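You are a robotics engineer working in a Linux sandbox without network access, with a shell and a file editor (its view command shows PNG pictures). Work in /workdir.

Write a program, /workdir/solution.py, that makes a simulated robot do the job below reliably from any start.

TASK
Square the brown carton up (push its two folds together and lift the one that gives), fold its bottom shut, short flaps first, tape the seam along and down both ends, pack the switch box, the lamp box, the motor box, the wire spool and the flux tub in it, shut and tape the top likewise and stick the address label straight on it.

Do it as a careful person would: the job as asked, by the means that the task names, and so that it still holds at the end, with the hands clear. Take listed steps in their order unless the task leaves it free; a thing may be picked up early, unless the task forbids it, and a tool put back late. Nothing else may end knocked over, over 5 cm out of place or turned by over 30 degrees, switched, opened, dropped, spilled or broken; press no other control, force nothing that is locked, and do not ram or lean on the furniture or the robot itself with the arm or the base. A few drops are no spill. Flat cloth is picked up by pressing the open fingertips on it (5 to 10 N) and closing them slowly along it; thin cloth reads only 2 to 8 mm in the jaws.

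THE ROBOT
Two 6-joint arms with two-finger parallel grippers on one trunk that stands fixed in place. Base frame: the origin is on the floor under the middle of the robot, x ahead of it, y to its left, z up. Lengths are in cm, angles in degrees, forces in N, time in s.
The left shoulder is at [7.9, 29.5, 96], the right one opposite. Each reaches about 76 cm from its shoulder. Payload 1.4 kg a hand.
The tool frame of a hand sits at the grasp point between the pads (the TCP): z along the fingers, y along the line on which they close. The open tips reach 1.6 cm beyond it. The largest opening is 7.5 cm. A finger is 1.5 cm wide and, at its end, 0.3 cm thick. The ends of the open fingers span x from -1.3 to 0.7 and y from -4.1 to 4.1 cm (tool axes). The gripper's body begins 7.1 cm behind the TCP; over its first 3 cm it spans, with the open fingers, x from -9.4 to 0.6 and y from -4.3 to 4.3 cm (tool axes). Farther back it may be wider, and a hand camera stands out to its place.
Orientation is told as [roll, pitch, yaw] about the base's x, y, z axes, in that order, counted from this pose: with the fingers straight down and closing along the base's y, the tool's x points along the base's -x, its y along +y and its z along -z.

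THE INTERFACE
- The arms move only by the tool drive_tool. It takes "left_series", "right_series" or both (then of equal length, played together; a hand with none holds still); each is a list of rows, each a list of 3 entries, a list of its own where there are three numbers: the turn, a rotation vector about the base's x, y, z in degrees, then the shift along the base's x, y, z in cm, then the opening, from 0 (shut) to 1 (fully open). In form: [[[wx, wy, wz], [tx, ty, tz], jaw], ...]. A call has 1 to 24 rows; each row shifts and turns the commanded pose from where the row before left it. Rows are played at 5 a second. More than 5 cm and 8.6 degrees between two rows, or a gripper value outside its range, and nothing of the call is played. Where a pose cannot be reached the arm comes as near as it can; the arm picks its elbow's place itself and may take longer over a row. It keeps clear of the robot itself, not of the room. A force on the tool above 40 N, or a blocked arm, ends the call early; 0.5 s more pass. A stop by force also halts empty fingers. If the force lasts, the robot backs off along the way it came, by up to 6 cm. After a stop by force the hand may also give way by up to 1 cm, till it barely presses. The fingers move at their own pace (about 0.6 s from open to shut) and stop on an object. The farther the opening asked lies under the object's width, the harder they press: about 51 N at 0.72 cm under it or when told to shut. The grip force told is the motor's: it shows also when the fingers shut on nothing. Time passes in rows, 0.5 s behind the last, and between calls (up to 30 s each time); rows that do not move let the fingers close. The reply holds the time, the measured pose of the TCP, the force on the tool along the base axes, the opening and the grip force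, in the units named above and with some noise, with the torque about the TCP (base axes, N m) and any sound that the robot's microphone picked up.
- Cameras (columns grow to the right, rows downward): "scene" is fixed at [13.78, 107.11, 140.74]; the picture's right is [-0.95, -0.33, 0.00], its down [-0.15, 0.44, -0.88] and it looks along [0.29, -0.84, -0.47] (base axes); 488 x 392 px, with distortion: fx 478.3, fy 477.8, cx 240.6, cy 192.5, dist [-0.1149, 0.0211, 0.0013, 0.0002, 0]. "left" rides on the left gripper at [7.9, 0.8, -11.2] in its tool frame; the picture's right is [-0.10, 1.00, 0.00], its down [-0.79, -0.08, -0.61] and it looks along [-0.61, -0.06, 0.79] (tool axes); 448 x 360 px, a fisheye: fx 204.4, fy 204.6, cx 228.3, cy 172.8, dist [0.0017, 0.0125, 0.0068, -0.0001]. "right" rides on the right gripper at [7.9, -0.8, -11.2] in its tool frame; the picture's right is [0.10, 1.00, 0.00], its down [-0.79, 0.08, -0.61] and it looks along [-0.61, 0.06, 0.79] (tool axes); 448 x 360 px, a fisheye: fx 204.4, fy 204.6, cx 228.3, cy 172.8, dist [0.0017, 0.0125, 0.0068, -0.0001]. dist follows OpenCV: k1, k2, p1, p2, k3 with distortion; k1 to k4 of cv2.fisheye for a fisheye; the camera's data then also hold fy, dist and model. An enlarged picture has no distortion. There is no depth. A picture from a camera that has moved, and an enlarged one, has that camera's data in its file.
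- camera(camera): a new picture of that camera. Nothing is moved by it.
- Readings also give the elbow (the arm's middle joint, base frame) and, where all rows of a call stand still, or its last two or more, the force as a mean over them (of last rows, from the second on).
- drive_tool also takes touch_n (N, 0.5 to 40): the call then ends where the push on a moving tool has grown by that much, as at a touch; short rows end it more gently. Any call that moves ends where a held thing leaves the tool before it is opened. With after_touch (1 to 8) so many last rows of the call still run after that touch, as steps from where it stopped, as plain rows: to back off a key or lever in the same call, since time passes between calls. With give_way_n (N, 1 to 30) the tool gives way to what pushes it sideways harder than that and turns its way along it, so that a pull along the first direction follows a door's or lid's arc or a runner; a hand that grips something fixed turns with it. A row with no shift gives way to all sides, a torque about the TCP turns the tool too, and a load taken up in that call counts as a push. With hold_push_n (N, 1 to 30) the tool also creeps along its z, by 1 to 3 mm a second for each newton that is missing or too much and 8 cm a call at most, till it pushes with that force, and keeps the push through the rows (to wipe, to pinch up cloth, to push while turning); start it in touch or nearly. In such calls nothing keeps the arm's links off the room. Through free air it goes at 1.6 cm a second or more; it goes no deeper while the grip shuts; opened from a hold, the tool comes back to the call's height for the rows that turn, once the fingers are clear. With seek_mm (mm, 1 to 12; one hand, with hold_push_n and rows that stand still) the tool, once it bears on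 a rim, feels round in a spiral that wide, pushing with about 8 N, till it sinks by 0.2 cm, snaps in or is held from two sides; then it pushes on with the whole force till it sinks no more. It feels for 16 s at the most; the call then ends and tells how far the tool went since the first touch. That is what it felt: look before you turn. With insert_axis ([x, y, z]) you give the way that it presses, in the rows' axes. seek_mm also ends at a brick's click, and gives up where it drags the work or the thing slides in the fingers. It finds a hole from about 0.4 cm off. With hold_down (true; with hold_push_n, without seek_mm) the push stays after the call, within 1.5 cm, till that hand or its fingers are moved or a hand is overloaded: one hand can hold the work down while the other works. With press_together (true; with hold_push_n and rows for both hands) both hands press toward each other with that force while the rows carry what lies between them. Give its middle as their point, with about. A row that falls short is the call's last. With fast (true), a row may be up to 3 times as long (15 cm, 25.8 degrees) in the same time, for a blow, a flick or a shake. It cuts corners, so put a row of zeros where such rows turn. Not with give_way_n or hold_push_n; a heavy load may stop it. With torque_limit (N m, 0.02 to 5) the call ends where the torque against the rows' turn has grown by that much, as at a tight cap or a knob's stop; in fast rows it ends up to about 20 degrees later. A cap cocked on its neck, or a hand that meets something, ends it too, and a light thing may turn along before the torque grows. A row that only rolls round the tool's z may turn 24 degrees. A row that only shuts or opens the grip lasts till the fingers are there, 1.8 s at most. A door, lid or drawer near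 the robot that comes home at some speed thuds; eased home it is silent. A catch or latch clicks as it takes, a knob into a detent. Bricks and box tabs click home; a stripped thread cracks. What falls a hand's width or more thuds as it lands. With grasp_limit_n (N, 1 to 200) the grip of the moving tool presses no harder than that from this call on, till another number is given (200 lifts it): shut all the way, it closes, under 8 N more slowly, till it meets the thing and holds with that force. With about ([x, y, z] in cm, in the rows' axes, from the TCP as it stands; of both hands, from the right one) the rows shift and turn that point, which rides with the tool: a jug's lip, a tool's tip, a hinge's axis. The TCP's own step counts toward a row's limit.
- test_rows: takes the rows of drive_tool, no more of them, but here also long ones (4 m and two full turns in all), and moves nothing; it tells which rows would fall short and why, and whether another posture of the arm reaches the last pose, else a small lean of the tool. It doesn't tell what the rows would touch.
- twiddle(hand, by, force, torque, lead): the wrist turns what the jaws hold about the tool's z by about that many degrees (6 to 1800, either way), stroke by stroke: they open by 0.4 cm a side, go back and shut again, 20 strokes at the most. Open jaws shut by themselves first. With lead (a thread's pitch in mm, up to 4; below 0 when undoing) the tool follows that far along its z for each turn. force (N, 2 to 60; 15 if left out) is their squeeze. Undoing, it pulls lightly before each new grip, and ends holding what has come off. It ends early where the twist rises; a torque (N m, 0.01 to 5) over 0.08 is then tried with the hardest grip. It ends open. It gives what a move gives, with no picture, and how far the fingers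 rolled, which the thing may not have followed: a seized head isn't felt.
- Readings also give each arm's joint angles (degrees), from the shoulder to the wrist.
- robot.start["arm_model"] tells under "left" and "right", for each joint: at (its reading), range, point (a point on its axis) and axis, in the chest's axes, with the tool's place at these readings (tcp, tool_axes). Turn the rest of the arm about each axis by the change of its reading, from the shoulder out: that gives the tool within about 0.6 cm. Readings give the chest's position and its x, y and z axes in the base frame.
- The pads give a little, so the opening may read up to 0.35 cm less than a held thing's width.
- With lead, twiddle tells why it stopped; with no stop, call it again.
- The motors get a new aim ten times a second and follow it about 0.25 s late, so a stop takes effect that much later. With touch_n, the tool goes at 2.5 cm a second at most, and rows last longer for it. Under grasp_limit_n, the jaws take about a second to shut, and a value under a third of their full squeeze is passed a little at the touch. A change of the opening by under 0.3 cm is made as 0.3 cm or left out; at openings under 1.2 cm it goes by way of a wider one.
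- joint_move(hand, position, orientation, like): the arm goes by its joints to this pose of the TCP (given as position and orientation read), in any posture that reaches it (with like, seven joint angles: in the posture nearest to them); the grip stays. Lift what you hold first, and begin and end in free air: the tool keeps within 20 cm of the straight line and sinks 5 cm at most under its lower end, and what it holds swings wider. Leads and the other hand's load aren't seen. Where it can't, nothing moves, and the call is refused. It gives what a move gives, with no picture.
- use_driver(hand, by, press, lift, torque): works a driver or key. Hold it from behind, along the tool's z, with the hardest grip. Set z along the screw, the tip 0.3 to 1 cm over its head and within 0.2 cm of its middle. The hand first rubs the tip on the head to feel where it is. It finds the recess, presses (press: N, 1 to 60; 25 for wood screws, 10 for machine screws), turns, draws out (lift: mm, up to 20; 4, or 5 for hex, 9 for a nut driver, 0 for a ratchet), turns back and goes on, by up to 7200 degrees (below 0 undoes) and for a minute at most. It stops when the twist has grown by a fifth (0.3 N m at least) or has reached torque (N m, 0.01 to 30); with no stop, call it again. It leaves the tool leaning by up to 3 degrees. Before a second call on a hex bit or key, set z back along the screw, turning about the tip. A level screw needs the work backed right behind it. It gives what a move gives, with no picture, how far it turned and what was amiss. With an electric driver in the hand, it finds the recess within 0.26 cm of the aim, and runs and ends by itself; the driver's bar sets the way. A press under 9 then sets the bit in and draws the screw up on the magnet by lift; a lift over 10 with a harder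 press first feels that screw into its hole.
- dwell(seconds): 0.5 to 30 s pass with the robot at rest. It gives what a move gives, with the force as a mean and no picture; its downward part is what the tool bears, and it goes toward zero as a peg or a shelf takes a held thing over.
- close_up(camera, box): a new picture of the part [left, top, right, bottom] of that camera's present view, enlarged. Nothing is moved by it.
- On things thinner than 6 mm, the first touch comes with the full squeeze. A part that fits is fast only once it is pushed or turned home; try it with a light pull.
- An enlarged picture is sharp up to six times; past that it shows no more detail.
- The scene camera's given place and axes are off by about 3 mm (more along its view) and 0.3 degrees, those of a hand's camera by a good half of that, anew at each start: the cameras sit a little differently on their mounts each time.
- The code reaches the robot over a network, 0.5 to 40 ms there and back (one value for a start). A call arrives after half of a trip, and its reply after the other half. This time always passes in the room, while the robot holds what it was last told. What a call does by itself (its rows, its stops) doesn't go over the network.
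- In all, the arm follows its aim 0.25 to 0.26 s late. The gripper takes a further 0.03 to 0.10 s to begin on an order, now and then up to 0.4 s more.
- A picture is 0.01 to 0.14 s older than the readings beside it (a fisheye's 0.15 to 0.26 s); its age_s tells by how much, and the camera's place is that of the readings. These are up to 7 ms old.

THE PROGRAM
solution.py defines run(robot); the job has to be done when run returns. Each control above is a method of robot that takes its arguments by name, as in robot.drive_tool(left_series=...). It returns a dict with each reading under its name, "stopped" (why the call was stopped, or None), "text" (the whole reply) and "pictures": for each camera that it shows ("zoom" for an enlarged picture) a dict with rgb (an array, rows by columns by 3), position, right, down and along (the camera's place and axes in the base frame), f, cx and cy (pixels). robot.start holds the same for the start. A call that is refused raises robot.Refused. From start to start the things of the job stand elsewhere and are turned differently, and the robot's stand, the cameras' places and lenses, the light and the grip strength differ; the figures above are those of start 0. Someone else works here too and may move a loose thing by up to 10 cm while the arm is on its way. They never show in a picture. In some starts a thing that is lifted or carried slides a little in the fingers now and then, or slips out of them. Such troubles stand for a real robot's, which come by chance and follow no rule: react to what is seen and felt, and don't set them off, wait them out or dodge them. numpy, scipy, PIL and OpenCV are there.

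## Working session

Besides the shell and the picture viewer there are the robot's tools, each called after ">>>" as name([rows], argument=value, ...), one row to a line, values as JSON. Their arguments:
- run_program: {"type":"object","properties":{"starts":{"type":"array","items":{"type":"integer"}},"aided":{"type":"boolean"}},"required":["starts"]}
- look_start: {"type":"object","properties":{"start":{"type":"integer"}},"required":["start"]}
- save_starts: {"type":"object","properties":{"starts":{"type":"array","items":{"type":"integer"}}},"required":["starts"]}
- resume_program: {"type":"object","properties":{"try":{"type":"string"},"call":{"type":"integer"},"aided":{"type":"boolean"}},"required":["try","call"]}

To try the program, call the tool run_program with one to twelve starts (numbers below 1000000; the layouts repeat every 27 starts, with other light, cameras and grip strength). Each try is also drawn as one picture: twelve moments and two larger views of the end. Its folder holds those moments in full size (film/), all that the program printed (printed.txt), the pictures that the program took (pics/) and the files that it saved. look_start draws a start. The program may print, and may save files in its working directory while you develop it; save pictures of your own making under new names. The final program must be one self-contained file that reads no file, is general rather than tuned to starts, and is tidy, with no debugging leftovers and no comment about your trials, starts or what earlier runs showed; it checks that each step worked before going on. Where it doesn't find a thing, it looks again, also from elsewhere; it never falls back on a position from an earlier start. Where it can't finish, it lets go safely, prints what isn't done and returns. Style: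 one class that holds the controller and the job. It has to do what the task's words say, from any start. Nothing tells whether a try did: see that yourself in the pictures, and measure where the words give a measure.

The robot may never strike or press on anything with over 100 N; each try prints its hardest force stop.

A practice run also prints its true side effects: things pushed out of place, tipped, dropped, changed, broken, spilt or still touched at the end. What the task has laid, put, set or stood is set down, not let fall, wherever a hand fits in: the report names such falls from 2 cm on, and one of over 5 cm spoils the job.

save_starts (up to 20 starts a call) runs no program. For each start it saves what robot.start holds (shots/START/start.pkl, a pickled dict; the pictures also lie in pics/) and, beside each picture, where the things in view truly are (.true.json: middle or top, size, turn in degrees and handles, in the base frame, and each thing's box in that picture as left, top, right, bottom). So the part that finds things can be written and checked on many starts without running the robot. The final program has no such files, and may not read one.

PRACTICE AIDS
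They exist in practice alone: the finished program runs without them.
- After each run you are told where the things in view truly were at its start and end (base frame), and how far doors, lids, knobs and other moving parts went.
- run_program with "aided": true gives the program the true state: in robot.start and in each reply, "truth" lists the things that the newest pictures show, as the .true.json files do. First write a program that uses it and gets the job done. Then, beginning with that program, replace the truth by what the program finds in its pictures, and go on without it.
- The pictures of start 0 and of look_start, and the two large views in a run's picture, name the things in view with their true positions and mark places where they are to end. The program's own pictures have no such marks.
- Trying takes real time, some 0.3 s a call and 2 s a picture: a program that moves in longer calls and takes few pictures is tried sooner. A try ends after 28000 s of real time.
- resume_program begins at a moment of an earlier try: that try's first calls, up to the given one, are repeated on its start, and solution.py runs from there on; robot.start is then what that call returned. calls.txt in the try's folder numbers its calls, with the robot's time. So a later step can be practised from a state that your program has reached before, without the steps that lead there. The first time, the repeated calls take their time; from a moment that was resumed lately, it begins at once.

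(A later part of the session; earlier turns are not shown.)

```bash
cd /workdir; cat solution.py; cat dev/base.py dev/bot.py dev/tbot.py
```

```text
import sys; sys.path.insert(0,'/workdir/dev')
from pack import *
def run(robot):
    b=TBot(robot,1); S=b.memo['S']; b.pic('scene')
    roll_to(b,.5,4,-20,0,0)
    for name,R2,jaw,fs in (('two open',zx([.35,-.65,-.67],[-.32,.59,-.74]),.3,(10,14,20)),('two shut',zx([.35,-.65,-.67],[-.32,.59,-.74]),0,(10,14,20)),('one',zx([.43,-.75,-.5],[-.77,-.6,.22]),0,(6,8,10,12,14,18))):
        R2=S[:3,:3]@R2; P=lambda y,z: tip(app(S,[-4,y,z]),R2,TIP); print(name,R2[:,1],ik('left',P(5.7,0)))
        transit(b,'left',P(5.7,3),jaw=jaw)
        for f in fs:
            b.mv(left=loaded('left',P(5.7,.5),-Z*f,app(S,[-4,5.7,0])),step=1,hold=15,verbose=False); a=app(inv(S),tip_at(b,'left')); F=b.F('left')
            b.mv(left=P(5.7,.5),step=1,verbose=False); c=app(inv(S),tip_at(b,'left'))
            b.mv(left=P(5.7,2.5),step=1,verbose=False); C=carton(b); print(f,a,F,c,app(inv(S),tip_at(b,'left')),C[:3,3],C[:3,2])
            if C[2,2]<.998: b.dump(); return
    b.dump()
import numpy as np, cv2
from scipy.spatial.transform import Rotation as Rot
np.set_printoptions(precision=2, suppress=True, linewidth=200)
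R0 = np.diag([-1.0, 1.0, -1.0])
X, Y, Z = np.eye(3)
def rot(axis, deg):
    axis = np.asarray(axis, float)
    return Rot.from_rotvec(axis / np.linalg.norm(axis) * np.radians(deg)).as_matrix()
def rpy(r, p, y):
    return Rot.from_euler('xyz', [r, p, y], degrees=True).as_matrix() @ R0
def to_rpy(R):
    return Rot.from_matrix(R[:3, :3] @ R0).as_euler('xyz', degrees=True)
def pose(p, R=np.eye(3)):
    T = np.eye(4); T[:3, :3] = R; T[:3, 3] = p
    return T
def inv(T):
    return pose(-T[:3, :3].T @ T[:3, 3], T[:3, :3].T)
def rvec(R):
    return np.degrees(Rot.from_matrix(R[:3, :3]).as_rotvec())
def rmat(v):
    return Rot.from_rotvec(np.radians(v)).as_matrix()
def unit(v):
    v = np.asarray(v, float); return v / np.linalg.norm(v)
def app(T, p):
    return np.asarray(p, float) @ T[:3, :3].T + T[:3, 3]
def blend(A, B, s):
    return pose(A[:3, 3] + s * (B[:3, 3] - A[:3, 3]), rmat(s * rvec(B[:3, :3] @ A[:3, :3].T)) @ A[:3, :3])
def shifted(T, d):
    return pose(T[:3, 3] + np.asarray(d, float), T[:3, :3])
def tool(z, y):
    """orientation with fingers along z and closing (about) along y"""
    z = unit(z); x = unit(np.cross(y, z)); return np.column_stack([x, np.cross(z, x), z])

class Kin:
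    def __init__(s, model, chest=(0, 0, 96.0)):
        idx = [0, 1, 3, 4, 5, 6]
        s.at = np.array(model['at'])[idx]; s.rng = np.array(model['range'])[idx]
        s.pt = np.array(model['point'])[idx] + chest; s.ax = np.array([unit(a) for a in np.array(model['axis'])[idx]])
        u, _, v = np.linalg.svd(np.array(model['tool_axes']).T)
        s.T0 = pose(np.array(model['tcp']) + chest, u @ v)
    def frames(s, q):
        T = np.eye(4); out = []
        for i in range(6):
            R = rmat(s.ax[i] * (q[i] - s.at[i]))
            T = T @ pose(s.pt[i] - R @ s.pt[i], R); out.append(T)
        return out
    def fk(s, q):
        return s.frames(q)[-1] @ s.T0
    def jac(s, q):
        F = s.frames(q); T = F[-1] @ s.T0; J = np.zeros((6, 6))
        for i in range(6):
            a = F[i][:3, :3] @ s.ax[i]; p = app(F[i], s.pt[i])
            J[:3, i] = np.cross(a, T[:3, 3] - p) * np.pi / 180; J[3:, i] = a
        return T, J
    def ik(s, T, q0=None):
        q = np.array(s.at if q0 is None else q0, float); w = np.array([1, 1, 1, .3, .3, .3])
        for _ in range(60):
            C, J = s.jac(q)
            e = np.r_[T[:3, 3] - C[:3, 3], rvec(T[:3, :3] @ C[:3, :3].T)] * w
            if np.linalg.norm(e) < 1e-3: break
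            J = J * w[:, None]
            dq = np.linalg.solve(J.T @ J + 1e-4 * np.eye(6), J.T @ e)
            q = np.clip(q + dq * min(1, 20 / np.abs(dq).max()), s.rng[:, 0], s.rng[:, 1])
        return q, np.linalg.norm(e)

class Cam:
    def __init__(s, d, T=None):
        s.rgb = d.get('rgb'); s.f = d['f']; s.fy = d.get('fy', d['f']); s.cx = d['cx']; s.cy = d['cy']
        s.model = d.get('model'); s.dist = np.array(d.get('dist', [0] * 5), float)
        if T is None:
            u, _, v = np.linalg.svd(np.column_stack([d['right'], d['down'], d['along']]))
            T = pose(d['position'], u @ v)
        s.T = T
    def project(s, P):
        p = app(inv(s.T), P); k = s.dist
        if s.model == 'fisheye':
            r = np.hypot(p[..., 0], p[..., 1]) + 1e-9; t = np.arctan2(r, p[..., 2]); t2 = t * t
            g = t * (1 + t2 * (k[0] + t2 * (k[1] + t2 * (k[2] + t2 * k[3])))) / r
            x, y = p[..., 0] * g, p[..., 1] * g
        else:
            z = np.maximum(p[..., 2], 1e-3); x, y = p[..., 0] / z, p[..., 1] / z
            if s.model == 'radial':
                r2 = np.minimum(x * x + y * y, 1.2); g = 1 + r2 * (k[0] + r2 * (k[1] + r2 * k[4]))
                x, y = x * g + 2 * k[2] * x * y + k[3] * (r2 + 2 * x * x), y * g + k[2] * (r2 + 2 * y * y) + 2 * k[3] * x * y
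        return np.stack([s.f * x + s.cx, s.fy * y + s.cy], -1)
    def rays(s, uv):
        uv = np.asarray(uv, float); x = (uv[..., 0] - s.cx) / s.f; y = (uv[..., 1] - s.cy) / s.fy; k = s.dist
        if s.model == 'fisheye':
            rd = np.hypot(x, y) + 1e-9; t = rd.copy()
            for _ in range(12):
                t2 = t * t
                t = t - (t * (1 + t2 * (k[0] + t2 * (k[1] + t2 * (k[2] + t2 * k[3])))) - rd) / (1 + t2 * (3 * k[0] + t2 * (5 * k[1] + t2 * (7 * k[2] + t2 * 9 * k[3]))))
            d = np.stack([x / rd * np.sin(t), y / rd * np.sin(t), np.cos(t)], -1)
        else:
            if s.model == 'radial':
                x0, y0 = x, y
                for _ in range(12):
                    r2 = x * x + y * y; g = 1 + r2 * (k[0] + r2 * (k[1] + r2 * k[4]))
                    x, y = (x0 - 2 * k[2] * x * y - k[3] * (r2 + 2 * x * x)) / g, (y0 - k[2] * (r2 + 2 * y * y) - 2 * k[3] * x * y) / g
            d = np.stack([x, y, np.ones_like(x)], -1); d /= np.linalg.norm(d, axis=-1, keepdims=True)
        return d @ s.T[:3, :3].T
    def on_plane(s, uv, z):
        d = s.rays(uv); o = s.T[:3, 3]
        return o + d * ((z - o[2]) / d[..., 2])[..., None]
    def ortho(s, x0, x1, y0, y1, z, res=0.2):
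        xs = np.arange(x1, x0, -res); ys = np.arange(y1, y0, -res)
        P = np.stack(np.broadcast_arrays(xs[:, None], ys[None, :], z), -1)
        uv = s.project(P).astype(np.float32)
        return cv2.remap(s.rgb, uv[..., 0], uv[..., 1], cv2.INTER_LINEAR)
def load_cam(png):
    import json
    from PIL import Image
    d = json.load(open(png[:-4] + '.json')); d['rgb'] = np.array(Image.open(png).convert('RGB'))
    return Cam(d)

LIM = np.array([[-148, 173], [-88, 118], [2, 175], [-88, 88], [2, 178], [-118, 118]], float)
L1, L2, L3, BEND = 26.4, 25.22, 7.41, 13.75
WRIST = np.array([-4.4, 0, -16.62])
SIDE = {'left': 1, 'right': -1}
def chain(h, q):
    """points along the arm (shoulder, elbow, wrist pitch, wrist) and the tool pose"""
    sg = SIDE[h]; Rb = rot(Z, -sg * q[0])
    P0 = np.array([6, 30 * sg, 96.0]) + Rb @ [2, 0, 0]
    P1 = P0 + Rb @ rot(Y, q[1]) @ Z * L1
    P2 = P1 + Rb @ rot(Y, q[1] + q[2] - BEND) @ Z * L2
    Rd = Rb @ rot(Y, q[1] + q[2] + q[3])
    P3 = P2 + Rd @ Z * L3
    R = Rd @ rot(X, -sg * (q[4] - 90)) @ rot(Z, -sg * q[5])
    return np.array([P0, P1, P2, P3]), pose(P3 - R @ WRIST, R)
def ik(h, T):
    """joint angles and the margin (deg) to the nearest limit; negative when out of reach"""
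    sg = SIDE[h]; R = T[:3, :3]; W = T[:3, 3] + R @ WRIST - [6, 30 * sg, 96.0]
    az = np.arctan2(W[1], W[0]); c, s = np.cos(az), np.sin(az)
    M = np.array([[c, s, 0], [-s, c, 0], [0, 0, 1]]) @ R
    pitch = np.arctan2(M[0, 2], M[2, 2])
    if pitch < -1: pitch += 2 * np.pi
    side = -np.arcsin(np.clip(M[1, 2], -1, 1)); roll = np.arctan2(M[1, 0], M[1, 1])
    r = np.hypot(W[0], W[1]) - 2 - L3 * np.sin(pitch); z = W[2] - L3 * np.cos(pitch); D = np.hypot(r, z)
    e = np.arccos(np.clip((D * D - L1 * L1 - L2 * L2) / (2 * L1 * L2), -1, 1))
    a2 = np.arctan2(r, z) - np.arctan2(L2 * np.sin(e), L1 + L2 * np.cos(e))
    q = np.degrees([-sg * az, a2, e, 0, -sg * side, -sg * roll]) + [0, 0, BEND, 0, 90, 0]
    q[3] = np.degrees(pitch) - q[1] - q[2]
    return q, min(np.min(q - LIM[:, 0]), np.min(LIM[:, 1] - q), 4 * (L1 + L2 - D))
def torques(h, q):
    P, T = chain(h, q); sg = SIDE[h]; n = rot(Z, -sg * q[0]) @ Y
    ms = [((P[0] + P[1]) / 2, 1.2), ((P[1] + P[2]) / 2, 1.0), ((P[2] + P[3]) / 2, .45), (app(T, [-4, 0, -11]), 1.1)]
    t = np.zeros(6)
    for j in (1, 2, 3): t[j] = sum(np.cross(p - P[j - 1], [0, 0, -m * .098]) @ n for p, m in ms[j - 1:])
    a5 = -sg * np.cross(n, unit(P[3] - P[2])); t[4] = np.cross(ms[3][0] - P[3], [0, 0, -1.1 * .098]) @ a5
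    return t
def jac(h, q):
    """rows: joints; columns: TCP shift (cm/rad) and turn"""
    P, T = chain(h, q); sg = SIDE[h]; n = rot(Z, -sg * q[0]) @ Y
    axes = [-sg * Z, n, n, n, -sg * np.cross(n, unit(P[3] - P[2])), -sg * T[:3, 2]]
    pts = [np.array([6, 30 * sg, 96.0]), P[0], P[1], P[2], P[3], P[3]]
    return np.array([np.r_[np.cross(a, T[:3, 3] - p), a] for a, p in zip(axes, pts)])
def hand_points(h, T, w=7.5):
    """points on the hand's and wrist's hull, base frame"""
    sg = SIDE[h]; P = []
    for s in (-1, 1):
        for x, z, t in ((.5, 1.85, .3), (-.8, 1.85, .3), (-2.6, 0, .5), (.6, -.7, .6), (-4, -1.9, 1), (-6, -3.9, 1.7), (.6, -3, 1.4), (-8, -5, 2.2), (-10.2, -5.8, 2.3), (.6, -5.5, 2.3), (-5, -5.5, 2.3)):
            P += [(x, s * w / 2, z), (x, s * (w / 2 + t), z)]
        P += [(x, s * 4.3, z) for x in (-9.4, -4.4, .6) for z in (-6.4, -8.6)]
    P += [(-4.4 + 2.9 * np.cos(a), 2.9 * np.sin(a), z) for a in np.arange(8) * np.pi / 4 for z in (-11, -15, -19)]
    P += [(x, y + sg, z) for x in (7.3, 9.9) for y in (-1.4, 1.4) for z in (-10.6, -13.4)] + [(3, sg, -11), (5, sg, -12)]
    P = app(T, np.array(P)); q = ik(h, T)[0]; C, _ = chain(h, q); n = rot(Z, -sg * q[0]) @ Y; d = unit(C[3] - C[2]); o = np.cross(d, n)
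    M = [C[3] + o * a + n * b + d * c for a in (3, 7) for b in (-2.9, 2.9) for c in (-4.4, 3.1)]
    return np.vstack([P, M])
from base import *
import pickle
H = ('left', 'right')
import os, atexit, hashlib
class Spy:
    def __init__(s, robot, bot): s.robot = robot; s.bot = bot
    def __getattr__(s, k):
        f = getattr(s.robot, k)
        if not callable(f): return f
        def call(**kw): s.bot.dump(); return f(**kw)
        return call
class Bot:
    def key(s): return '/workdir/state/' + hashlib.md5(repr([round(s.now['time_s'], 1)] + [list(s.now[h + '_position']) for h in H]).encode()).hexdigest()[:12]
    def dump(s): pickle.dump(dict({k: getattr(s, k) for k in ('cmd', 'jaw', 'gun', 'truth', 'memo') if hasattr(s, k)}, at={h: s.at(h) for h in H}, t=s.now['time_s']), open(s.key(), 'wb'))
    def resync(s, *hands):
        for h in hands or H:
            s.take(s.r.joint_move(hand=h, position=list(s.now[h + '_position']), orientation=list(s.now[h + '_orientation']))) if not setattr(s, '_T', s.at(h)) else 0; s.cmd[h] = s._T
    def __init__(s, robot):
        s.r = Spy(robot, s); s.memo = {}; s.now = dict(robot.start); s.truth = {}; s.n = 0
        s.kin = {h: Kin(pickle.load(open('/workdir/shots/0/start.pkl', 'rb'))['arm_model'][h]) for h in H}
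        s.take(robot.start, count=False)
        s.cmd = {h: s.at(h) for h in H}
        s.jaw = {h: min(1.0, s.now[h + '_width'] / 7.5) if s.now[h + '_gripper_force'] < 5 else 0.0 for h in H}
        if os.path.exists(s.key()) and s.now['time_s'] > 0: s.__dict__.update({a: v for a, v in pickle.load(open(s.key(), 'rb')).items() if a not in ('at', 't')})
        elif s.now['time_s'] > 0:
            import glob
            fs = sorted(glob.glob('/workdir/state/*'), key=os.path.getmtime)[::-1]; D = [pickle.load(open(f, 'rb')) for f in fs]
            cost = [sum(np.linalg.norm(d.get('at', d['cmd'])[h][:3, 3] - s.at(h)[:3, 3]) for h in H) + abs(d.get('t', s.now['time_s']) - s.now['time_s']) for d in D]
            k = int(np.argmin(cost)) if 'at' in D[0] else 0; print('STATE nearest', k, cost[k]); s.__dict__.update({a: v for a, v in D[k].items() if a not in ('at', 't')})
    def take(s, r, count=True):
        s.n += count
        s.now.update(r)
        for t in r.get('truth', []) or []: s.truth[t['name']] = t
        return r
    def at(s, h):
        return pose(s.now[h + '_position'], rpy(*s.now[h + '_orientation']))
    def q(s, h):
        return np.array(s.now[h + '_joint angles'])[[0, 1, 3, 4, 5, 6]]
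    def F(s, h):
        return np.array(s.now[h + '_contact_force'])
    def show(s, tag='', hands=H):
        for h in hands:
            A = s.at(h); C = s.cmd[h]
            print('#%d t%.1f' % (s.n, s.now['time_s']), tag, h[0], 'p', A[:3, 3].round(1), 'rpy', to_rpy(A).round(0), 'err', (A[:3, 3] - C[:3, 3]).round(1), rvec(A[:3, :3] @ C[:3, :3].T).round(1), 'F', s.F(h), 'w', s.now[h + '_width'], s.now['stopped'] or '')
    def path(s, left=None, right=None, jaws=None, step=3.0, turn=7.0, hold=0, verbose=True, **kw):
        """lists of poses (equal length) for each hand"""
        ways = {h: w if isinstance(w, list) else [w] for h, w in (('left', left), ('right', right)) if w is not None}
        jaws = jaws or {}
        for h in jaws:
            s.jaw[h] = jaws[h]
            if h not in ways: ways[h] = [s.cmd[h]] * max([1] + [len(w) for w in ways.values()])
        N = max(len(w) for w in ways.values())
        seq = {h: [s.cmd[h]] for h in ways}
        for k in range(N):
            tgt = {h: w[min(k, len(w) - 1)] for h, w in ways.items()}; frm = {h: seq[h][-1] for h in ways}
            n = max(1, *[int(np.ceil(max(np.linalg.norm(tgt[h][:3, 3] - frm[h][:3, 3]) / step, np.linalg.norm(rvec(tgt[h][:3, :3] @ frm[h][:3, :3].T)) / turn) - 1e-6)) for h in ways])
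            for h in ways: seq[h] += [blend(frm[h], tgt[h], (i + 1) / n) for i in range(n)]
        for h in ways: seq[h] += [seq[h][-1]] * hold
        M = len(next(iter(seq.values()))) - 1
        for a in range(0, M, 24):
            b = min(M, a + 24)
            args = {h + '_series': [[rvec(q[i + 1][:3, :3] @ q[i][:3, :3].T).tolist(), (q[i + 1][:3, 3] - q[i][:3, 3]).tolist(), float(s.jaw[h])] for i in range(a, b)] for h, q in seq.items()}
            r = s.take(s.r.drive_tool(**args, **kw))
            for h in ways: s.cmd[h] = seq[h][b]
            if getattr(s, 'loud', 0): print(r['text'][:1500].split('truth')[0])
            short = [l for l in r['text'].split('\n') if 'out of reach' in l]
            if short:
                print('   SHORT', short); k = a + int(short[0].split('row ')[1].split()[0].strip(',;:'))
                for h in ways: s.cmd[h] = s.at(h) if any(l.startswith(h) for l in short) else seq[h][k]
                break
            if r['stopped']:
                for h in ways: s.cmd[h] = s.at(h)
                break
        if verbose: s.show(hands=list(ways))
        return r
    def go(s, h, T, jaw=None, **kw):
        return s.path(**{h: T}, jaws=None if jaw is None else {h: jaw}, **kw)
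    def grip(s, h, jaw, **kw):
        return s.path(jaws={h: jaw}, hold=3, **kw)
    def pic(s, c):
        r = s.take(s.r.camera(camera=c)); return Cam(r['pictures'][c])
    def zoom(s, c, box):
        r = s.take(s.r.close_up(camera=c, box=[float(b) for b in box])); return Cam(r['pictures']['zoom'])
    def watch(s, p, size=40.0):
        """enlarged scene picture round a point"""
        if not hasattr(s, 'scene'):
            s.scene = Cam(s.r.start['pictures']['scene']) if 'scene' in s.r.start.get('pictures', {}) else s.pic('scene')
        u, v = s.scene.project(np.array(p, float)); d = np.linalg.norm(s.scene.T[:3, 3] - p)
        w = min(244, s.scene.f * size / d / 2); hh = w * 392 / 488
        u = np.clip(u, w, 488 - w); v = np.clip(v, hh, 392 - hh)
        return s.zoom('scene', [u - w, v - hh, u + w, v + hh])
    def T(s, name):
        t = s.truth[name]; return np.array(t['centre']), t['yaw']
    def joint_way(s, h, T):
        a = ik(h, s.cmd[h])[0]; b, m = ik(h, T)
        if m < 0: print('SWING beyond limit', h, b.round(0), round(m, 1)); b = np.clip(b, LIM[:, 0] + 1, LIM[:, 1] - 1)
        n = int(np.abs(b - a).max() / 4) + 1
        return [chain(h, a + (b - a) * (i + 1) / n)[1] for i in range(n)]
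    def swing(s, h, T, **kw):
        return s.path(**{h: s.joint_way(h, T)}, step=4.5, turn=8, **kw)
from bot import *
import os, time
class Err:
    """true pose <-> read pose"""
    def __init__(s, h, x):
        k = 0 if h == 'left' else 6; s.h = h
        s.off = x[k:k + 6]; s.comp = np.array([0, .045, 0, .3, .3, 0]); s.off = s.off + np.array([0, 0, 5.4 * x[14], 0, 0, 0]); s.play = np.array([0, 0, 0, .09, .1, 0])
        g = x[48 + k:54 + k]; B = pose([6, 30 * SIDE[h], 90]); s.B = B @ pose(g[:3], rmat(g[3:])) @ inv(B)
        e = x[30 + k:36 + k]; s.mount = pose(e[:3], rmat(e[3:]))
    def d(s, q):
        t = torques(s.h, q); return s.off + s.comp * t + s.play * np.tanh(t / .05)
    def true(s, T):
        q = ik(s.h, T)[0]; return s.B @ chain(s.h, q + s.d(q))[1] @ inv(chain(s.h, q)[1]) @ T
    def read(s, T):
        U = inv(s.B) @ T; q = ik(s.h, U)[0]; return chain(s.h, q - s.d(q))[1] @ inv(chain(s.h, q)[1]) @ U
def variant():
    for k in range(99):
        try:
            os.close(os.open('/workdir/lock/%d' % k, os.O_CREAT | os.O_EXCL)); print('variant', k); return k
        except FileExistsError: pass
class TBot(Bot):
    def __init__(s, robot, start=1):
        Bot.__init__(s, robot)
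        x = pickle.load(open('/workdir/runs/007_start%d/T2.pkl' % start, 'rb'))[0]
        s.err = {h: Err(h, x) for h in H}; s.log = []
    def tat(s, h): return s.err[h].true(s.at(h))
    def tcmd(s, h): return s.err[h].true(s.cmd[h])
    def show(s, tag='', hands=H):
        for h in hands:
            A = s.tat(h); C = s.tcmd(h)
            print('#%d t%.0f' % (s.n, s.now['time_s']), tag, h[0], A[:3, 3].round(1), to_rpy(A).round(0), 'e', (A[:3, 3] - C[:3, 3]).round(1), rvec(A[:3, :3] @ C[:3, :3].T).round(0), 'F', s.F(h), 'w', s.now[h + '_width'], s.now['stopped'] or '')
    def mv(s, left=None, right=None, **kw):
        w = {h: [s.err[h].read(T) for T in (v if isinstance(v, list) else [v])] for h, v in (('left', left), ('right', right)) if v is not None}
        for h in w:
            for T in w[h]:
                q, m = ik(h, T)
                if m < 0: print('UNREACHABLE', h, T[:3, 3], to_rpy(T), q.round(0), round(m, 1)); break
        return s.path(**w, **kw)
    def sw(s, left=None, right=None, **kw):
        w = {h: s.joint_way(h, s.err[h].read(v)) for h, v in (('left', left), ('right', right)) if v is not None}
        return s.path(**w, step=4.5, turn=8, **kw)
    def rel(s, h, d, **kw): return s.mv(**{h: shifted(s.tcmd(h), d)}, **kw)
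    def cam(s, h, box=None):
        c = s.pic(h) if box is None else s.zoom(h, box)
        c.T = s.tat(h) @ inv(s.at(h)) @ c.T @ s.err[h].mount
        s.log.append((h, c, s.tat(h), dict(s.truth))); return c
    def see(s, p, size=45):
        c = s.watch(np.array(p, float), size); s.log.append(('scene', c, {h: s.tat(h) for h in H}, dict(s.truth))); return c
    def save(s): pickle.dump(s.log, open('log.pkl', 'wb'))
    def carton(s):
        t = {k: v for k, v in ((t['name'], t) for t in s.now.get('truth', []))}
        c = t.get('brown carton', {})
        print('   carton', c.get('centre'), c.get('yaw'), c.get('tilt'), ' '.join('%s=%.0f' % (''.join(w[0] for w in k.split()[2:]), v['now']) for k, v in sorted(t.items()) if 'now' in v))
def tip(p, R, off=(-0.3, 0, 1.6)):
    return pose(np.asarray(p, float) - R @ np.asarray(off, float), R)
ROLLER = np.array([14.1, -5.0, 0])
def grasp_in_gun(alpha, gx=-7.5, gz=-0.5, flip=False):
    a = np.radians(alpha)
    return pose([gx, -1.85, gz], tool([np.cos(a), 0, -np.sin(a)], -Y if flip else Y))
def gun_at(p, u, up, beta):
    """gun pose with the roller's middle at p, travelling along u on a face with normal up, handle leaning ahead by beta"""
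    b = np.radians(beta); n = -up * np.cos(b) - u * np.sin(b); a = np.cross(up, u)
    R = np.column_stack([n, np.cross(a, n), a]); return pose(p - R @ ROLLER, R)
def settle(b, h, T, tol=.15, n=3):
    for _ in range(n):
        A = b.tat(h); d = T[:3, 3] - A[:3, 3]; r = rvec(T[:3, :3] @ A[:3, :3].T)
        if np.linalg.norm(d) < tol and np.linalg.norm(r) < .7: break
        C = b.tcmd(h); b.mv(**{h: pose(C[:3, 3] + np.clip(d, -1, 1), rmat(np.clip(r, -4, 4)) @ C[:3, :3])}, verbose=False)
    print('   settled', h, (b.tat(h)[:3, 3] - T[:3, 3]).round(2))
def look_pose(h, eye, target):
    """a reachable tool pose whose camera at eye looks at target"""
    sg = SIDE[h]; M = pose([7.9, .8 * sg, -11.2], np.column_stack([unit([-.1 * sg, 1, 0]), np.cross(unit([-.61, -.06 * sg, .79]), unit([-.1 * sg, 1, 0])), unit([-.61, -.06 * sg, .79])]))
    u, _, v = np.linalg.svd(M[:3, :3]); M[:3, :3] = u @ v
    d = unit(np.array(target, float) - eye); best = None
    for a in range(0, 360, 10):
        for up in (15, 25):
            T = pose(eye, rot(d, a) @ tool(d, np.cross(d, Z) + 1e-3) @ rot(X, -up)) @ inv(M); m = min(ik(h, T)[1], 3 * (min(app(T, [[0, 0, 2], [-10, 0, -6], [-14, 0, -17]])[:, 2]) - 80))
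            if best is None or m > best[0]: best = (m, T)
    return best[1]
def gun_pose(b):
    p, yaw = b.T('blue tape gun'); return pose(p, rot(Z, yaw))
def zoom_on(b, h, p, size):
    c = b.cam(h); u, v = c.project(np.array(p, float)); w = min(150, c.f * size / np.linalg.norm(c.T[:3, 3] - p) / 2); hh = w * .8
    u = np.clip(u, w, 448 - w); v = np.clip(v, hh, 360 - hh)
    return b.cam(h, [u - w, v - hh, u + w, v + hh])
KQ = np.array([80, 80, 80, 10, 10, 10.])
def loaded(h, T, f, at=None):
    """command that holds the tool at T while it exerts f (N) at the point at"""
    q = ik(h, T)[0]; f = np.asarray(f, float); w = np.r_[f, np.zeros(3) if at is None else np.cross(at - T[:3, 3], f)]
    return chain(h, q + np.degrees(jac(h, q) @ w / 100 / KQ))[1]
def rec(b):
    if not hasattr(b, 'data'): b.data = []
    for h in H: b.data.append((h, b.at(h), b.cmd[h], b.F(h), np.array(b.now[h + '_wrist_torque'])))
    pickle.dump(b.data, open('data.pkl', 'wb'))
def walls(b):
    t = {t['name']: t for t in b.now.get('truth', [])}; c = t.get('brown carton', {})
    print('   carton', c.get('centre'), c.get('yaw'), c.get('tilt'), ' '.join('%s=%.1f' % (''.join(w[0] for w in k.split()[2:]), v['now']) for k, v in sorted(t.items()) if 'now' in v))
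def gun_cmd(G, g, f=np.zeros(3), h='right'):
    """command that holds the gun at G while its roller exerts f"""
    T = G @ g; q = ik(h, T)[0]; c = app(G, [0, 0, 0]); p = app(G, ROLLER); f = np.asarray(f, float)
    w = np.r_[Z * 4.5, np.cross(c - T[:3, 3], Z * 4.5)] + np.r_[f, np.cross(p - T[:3, 3], f)]
    return chain(h, q + np.degrees(jac(h, q) @ w / 100 / KQ))[1]
def sounds(b):
    return [l for l in b.now['text'].split('\n') if 'sound' in l.lower() or 'heard' in l.lower()]
```

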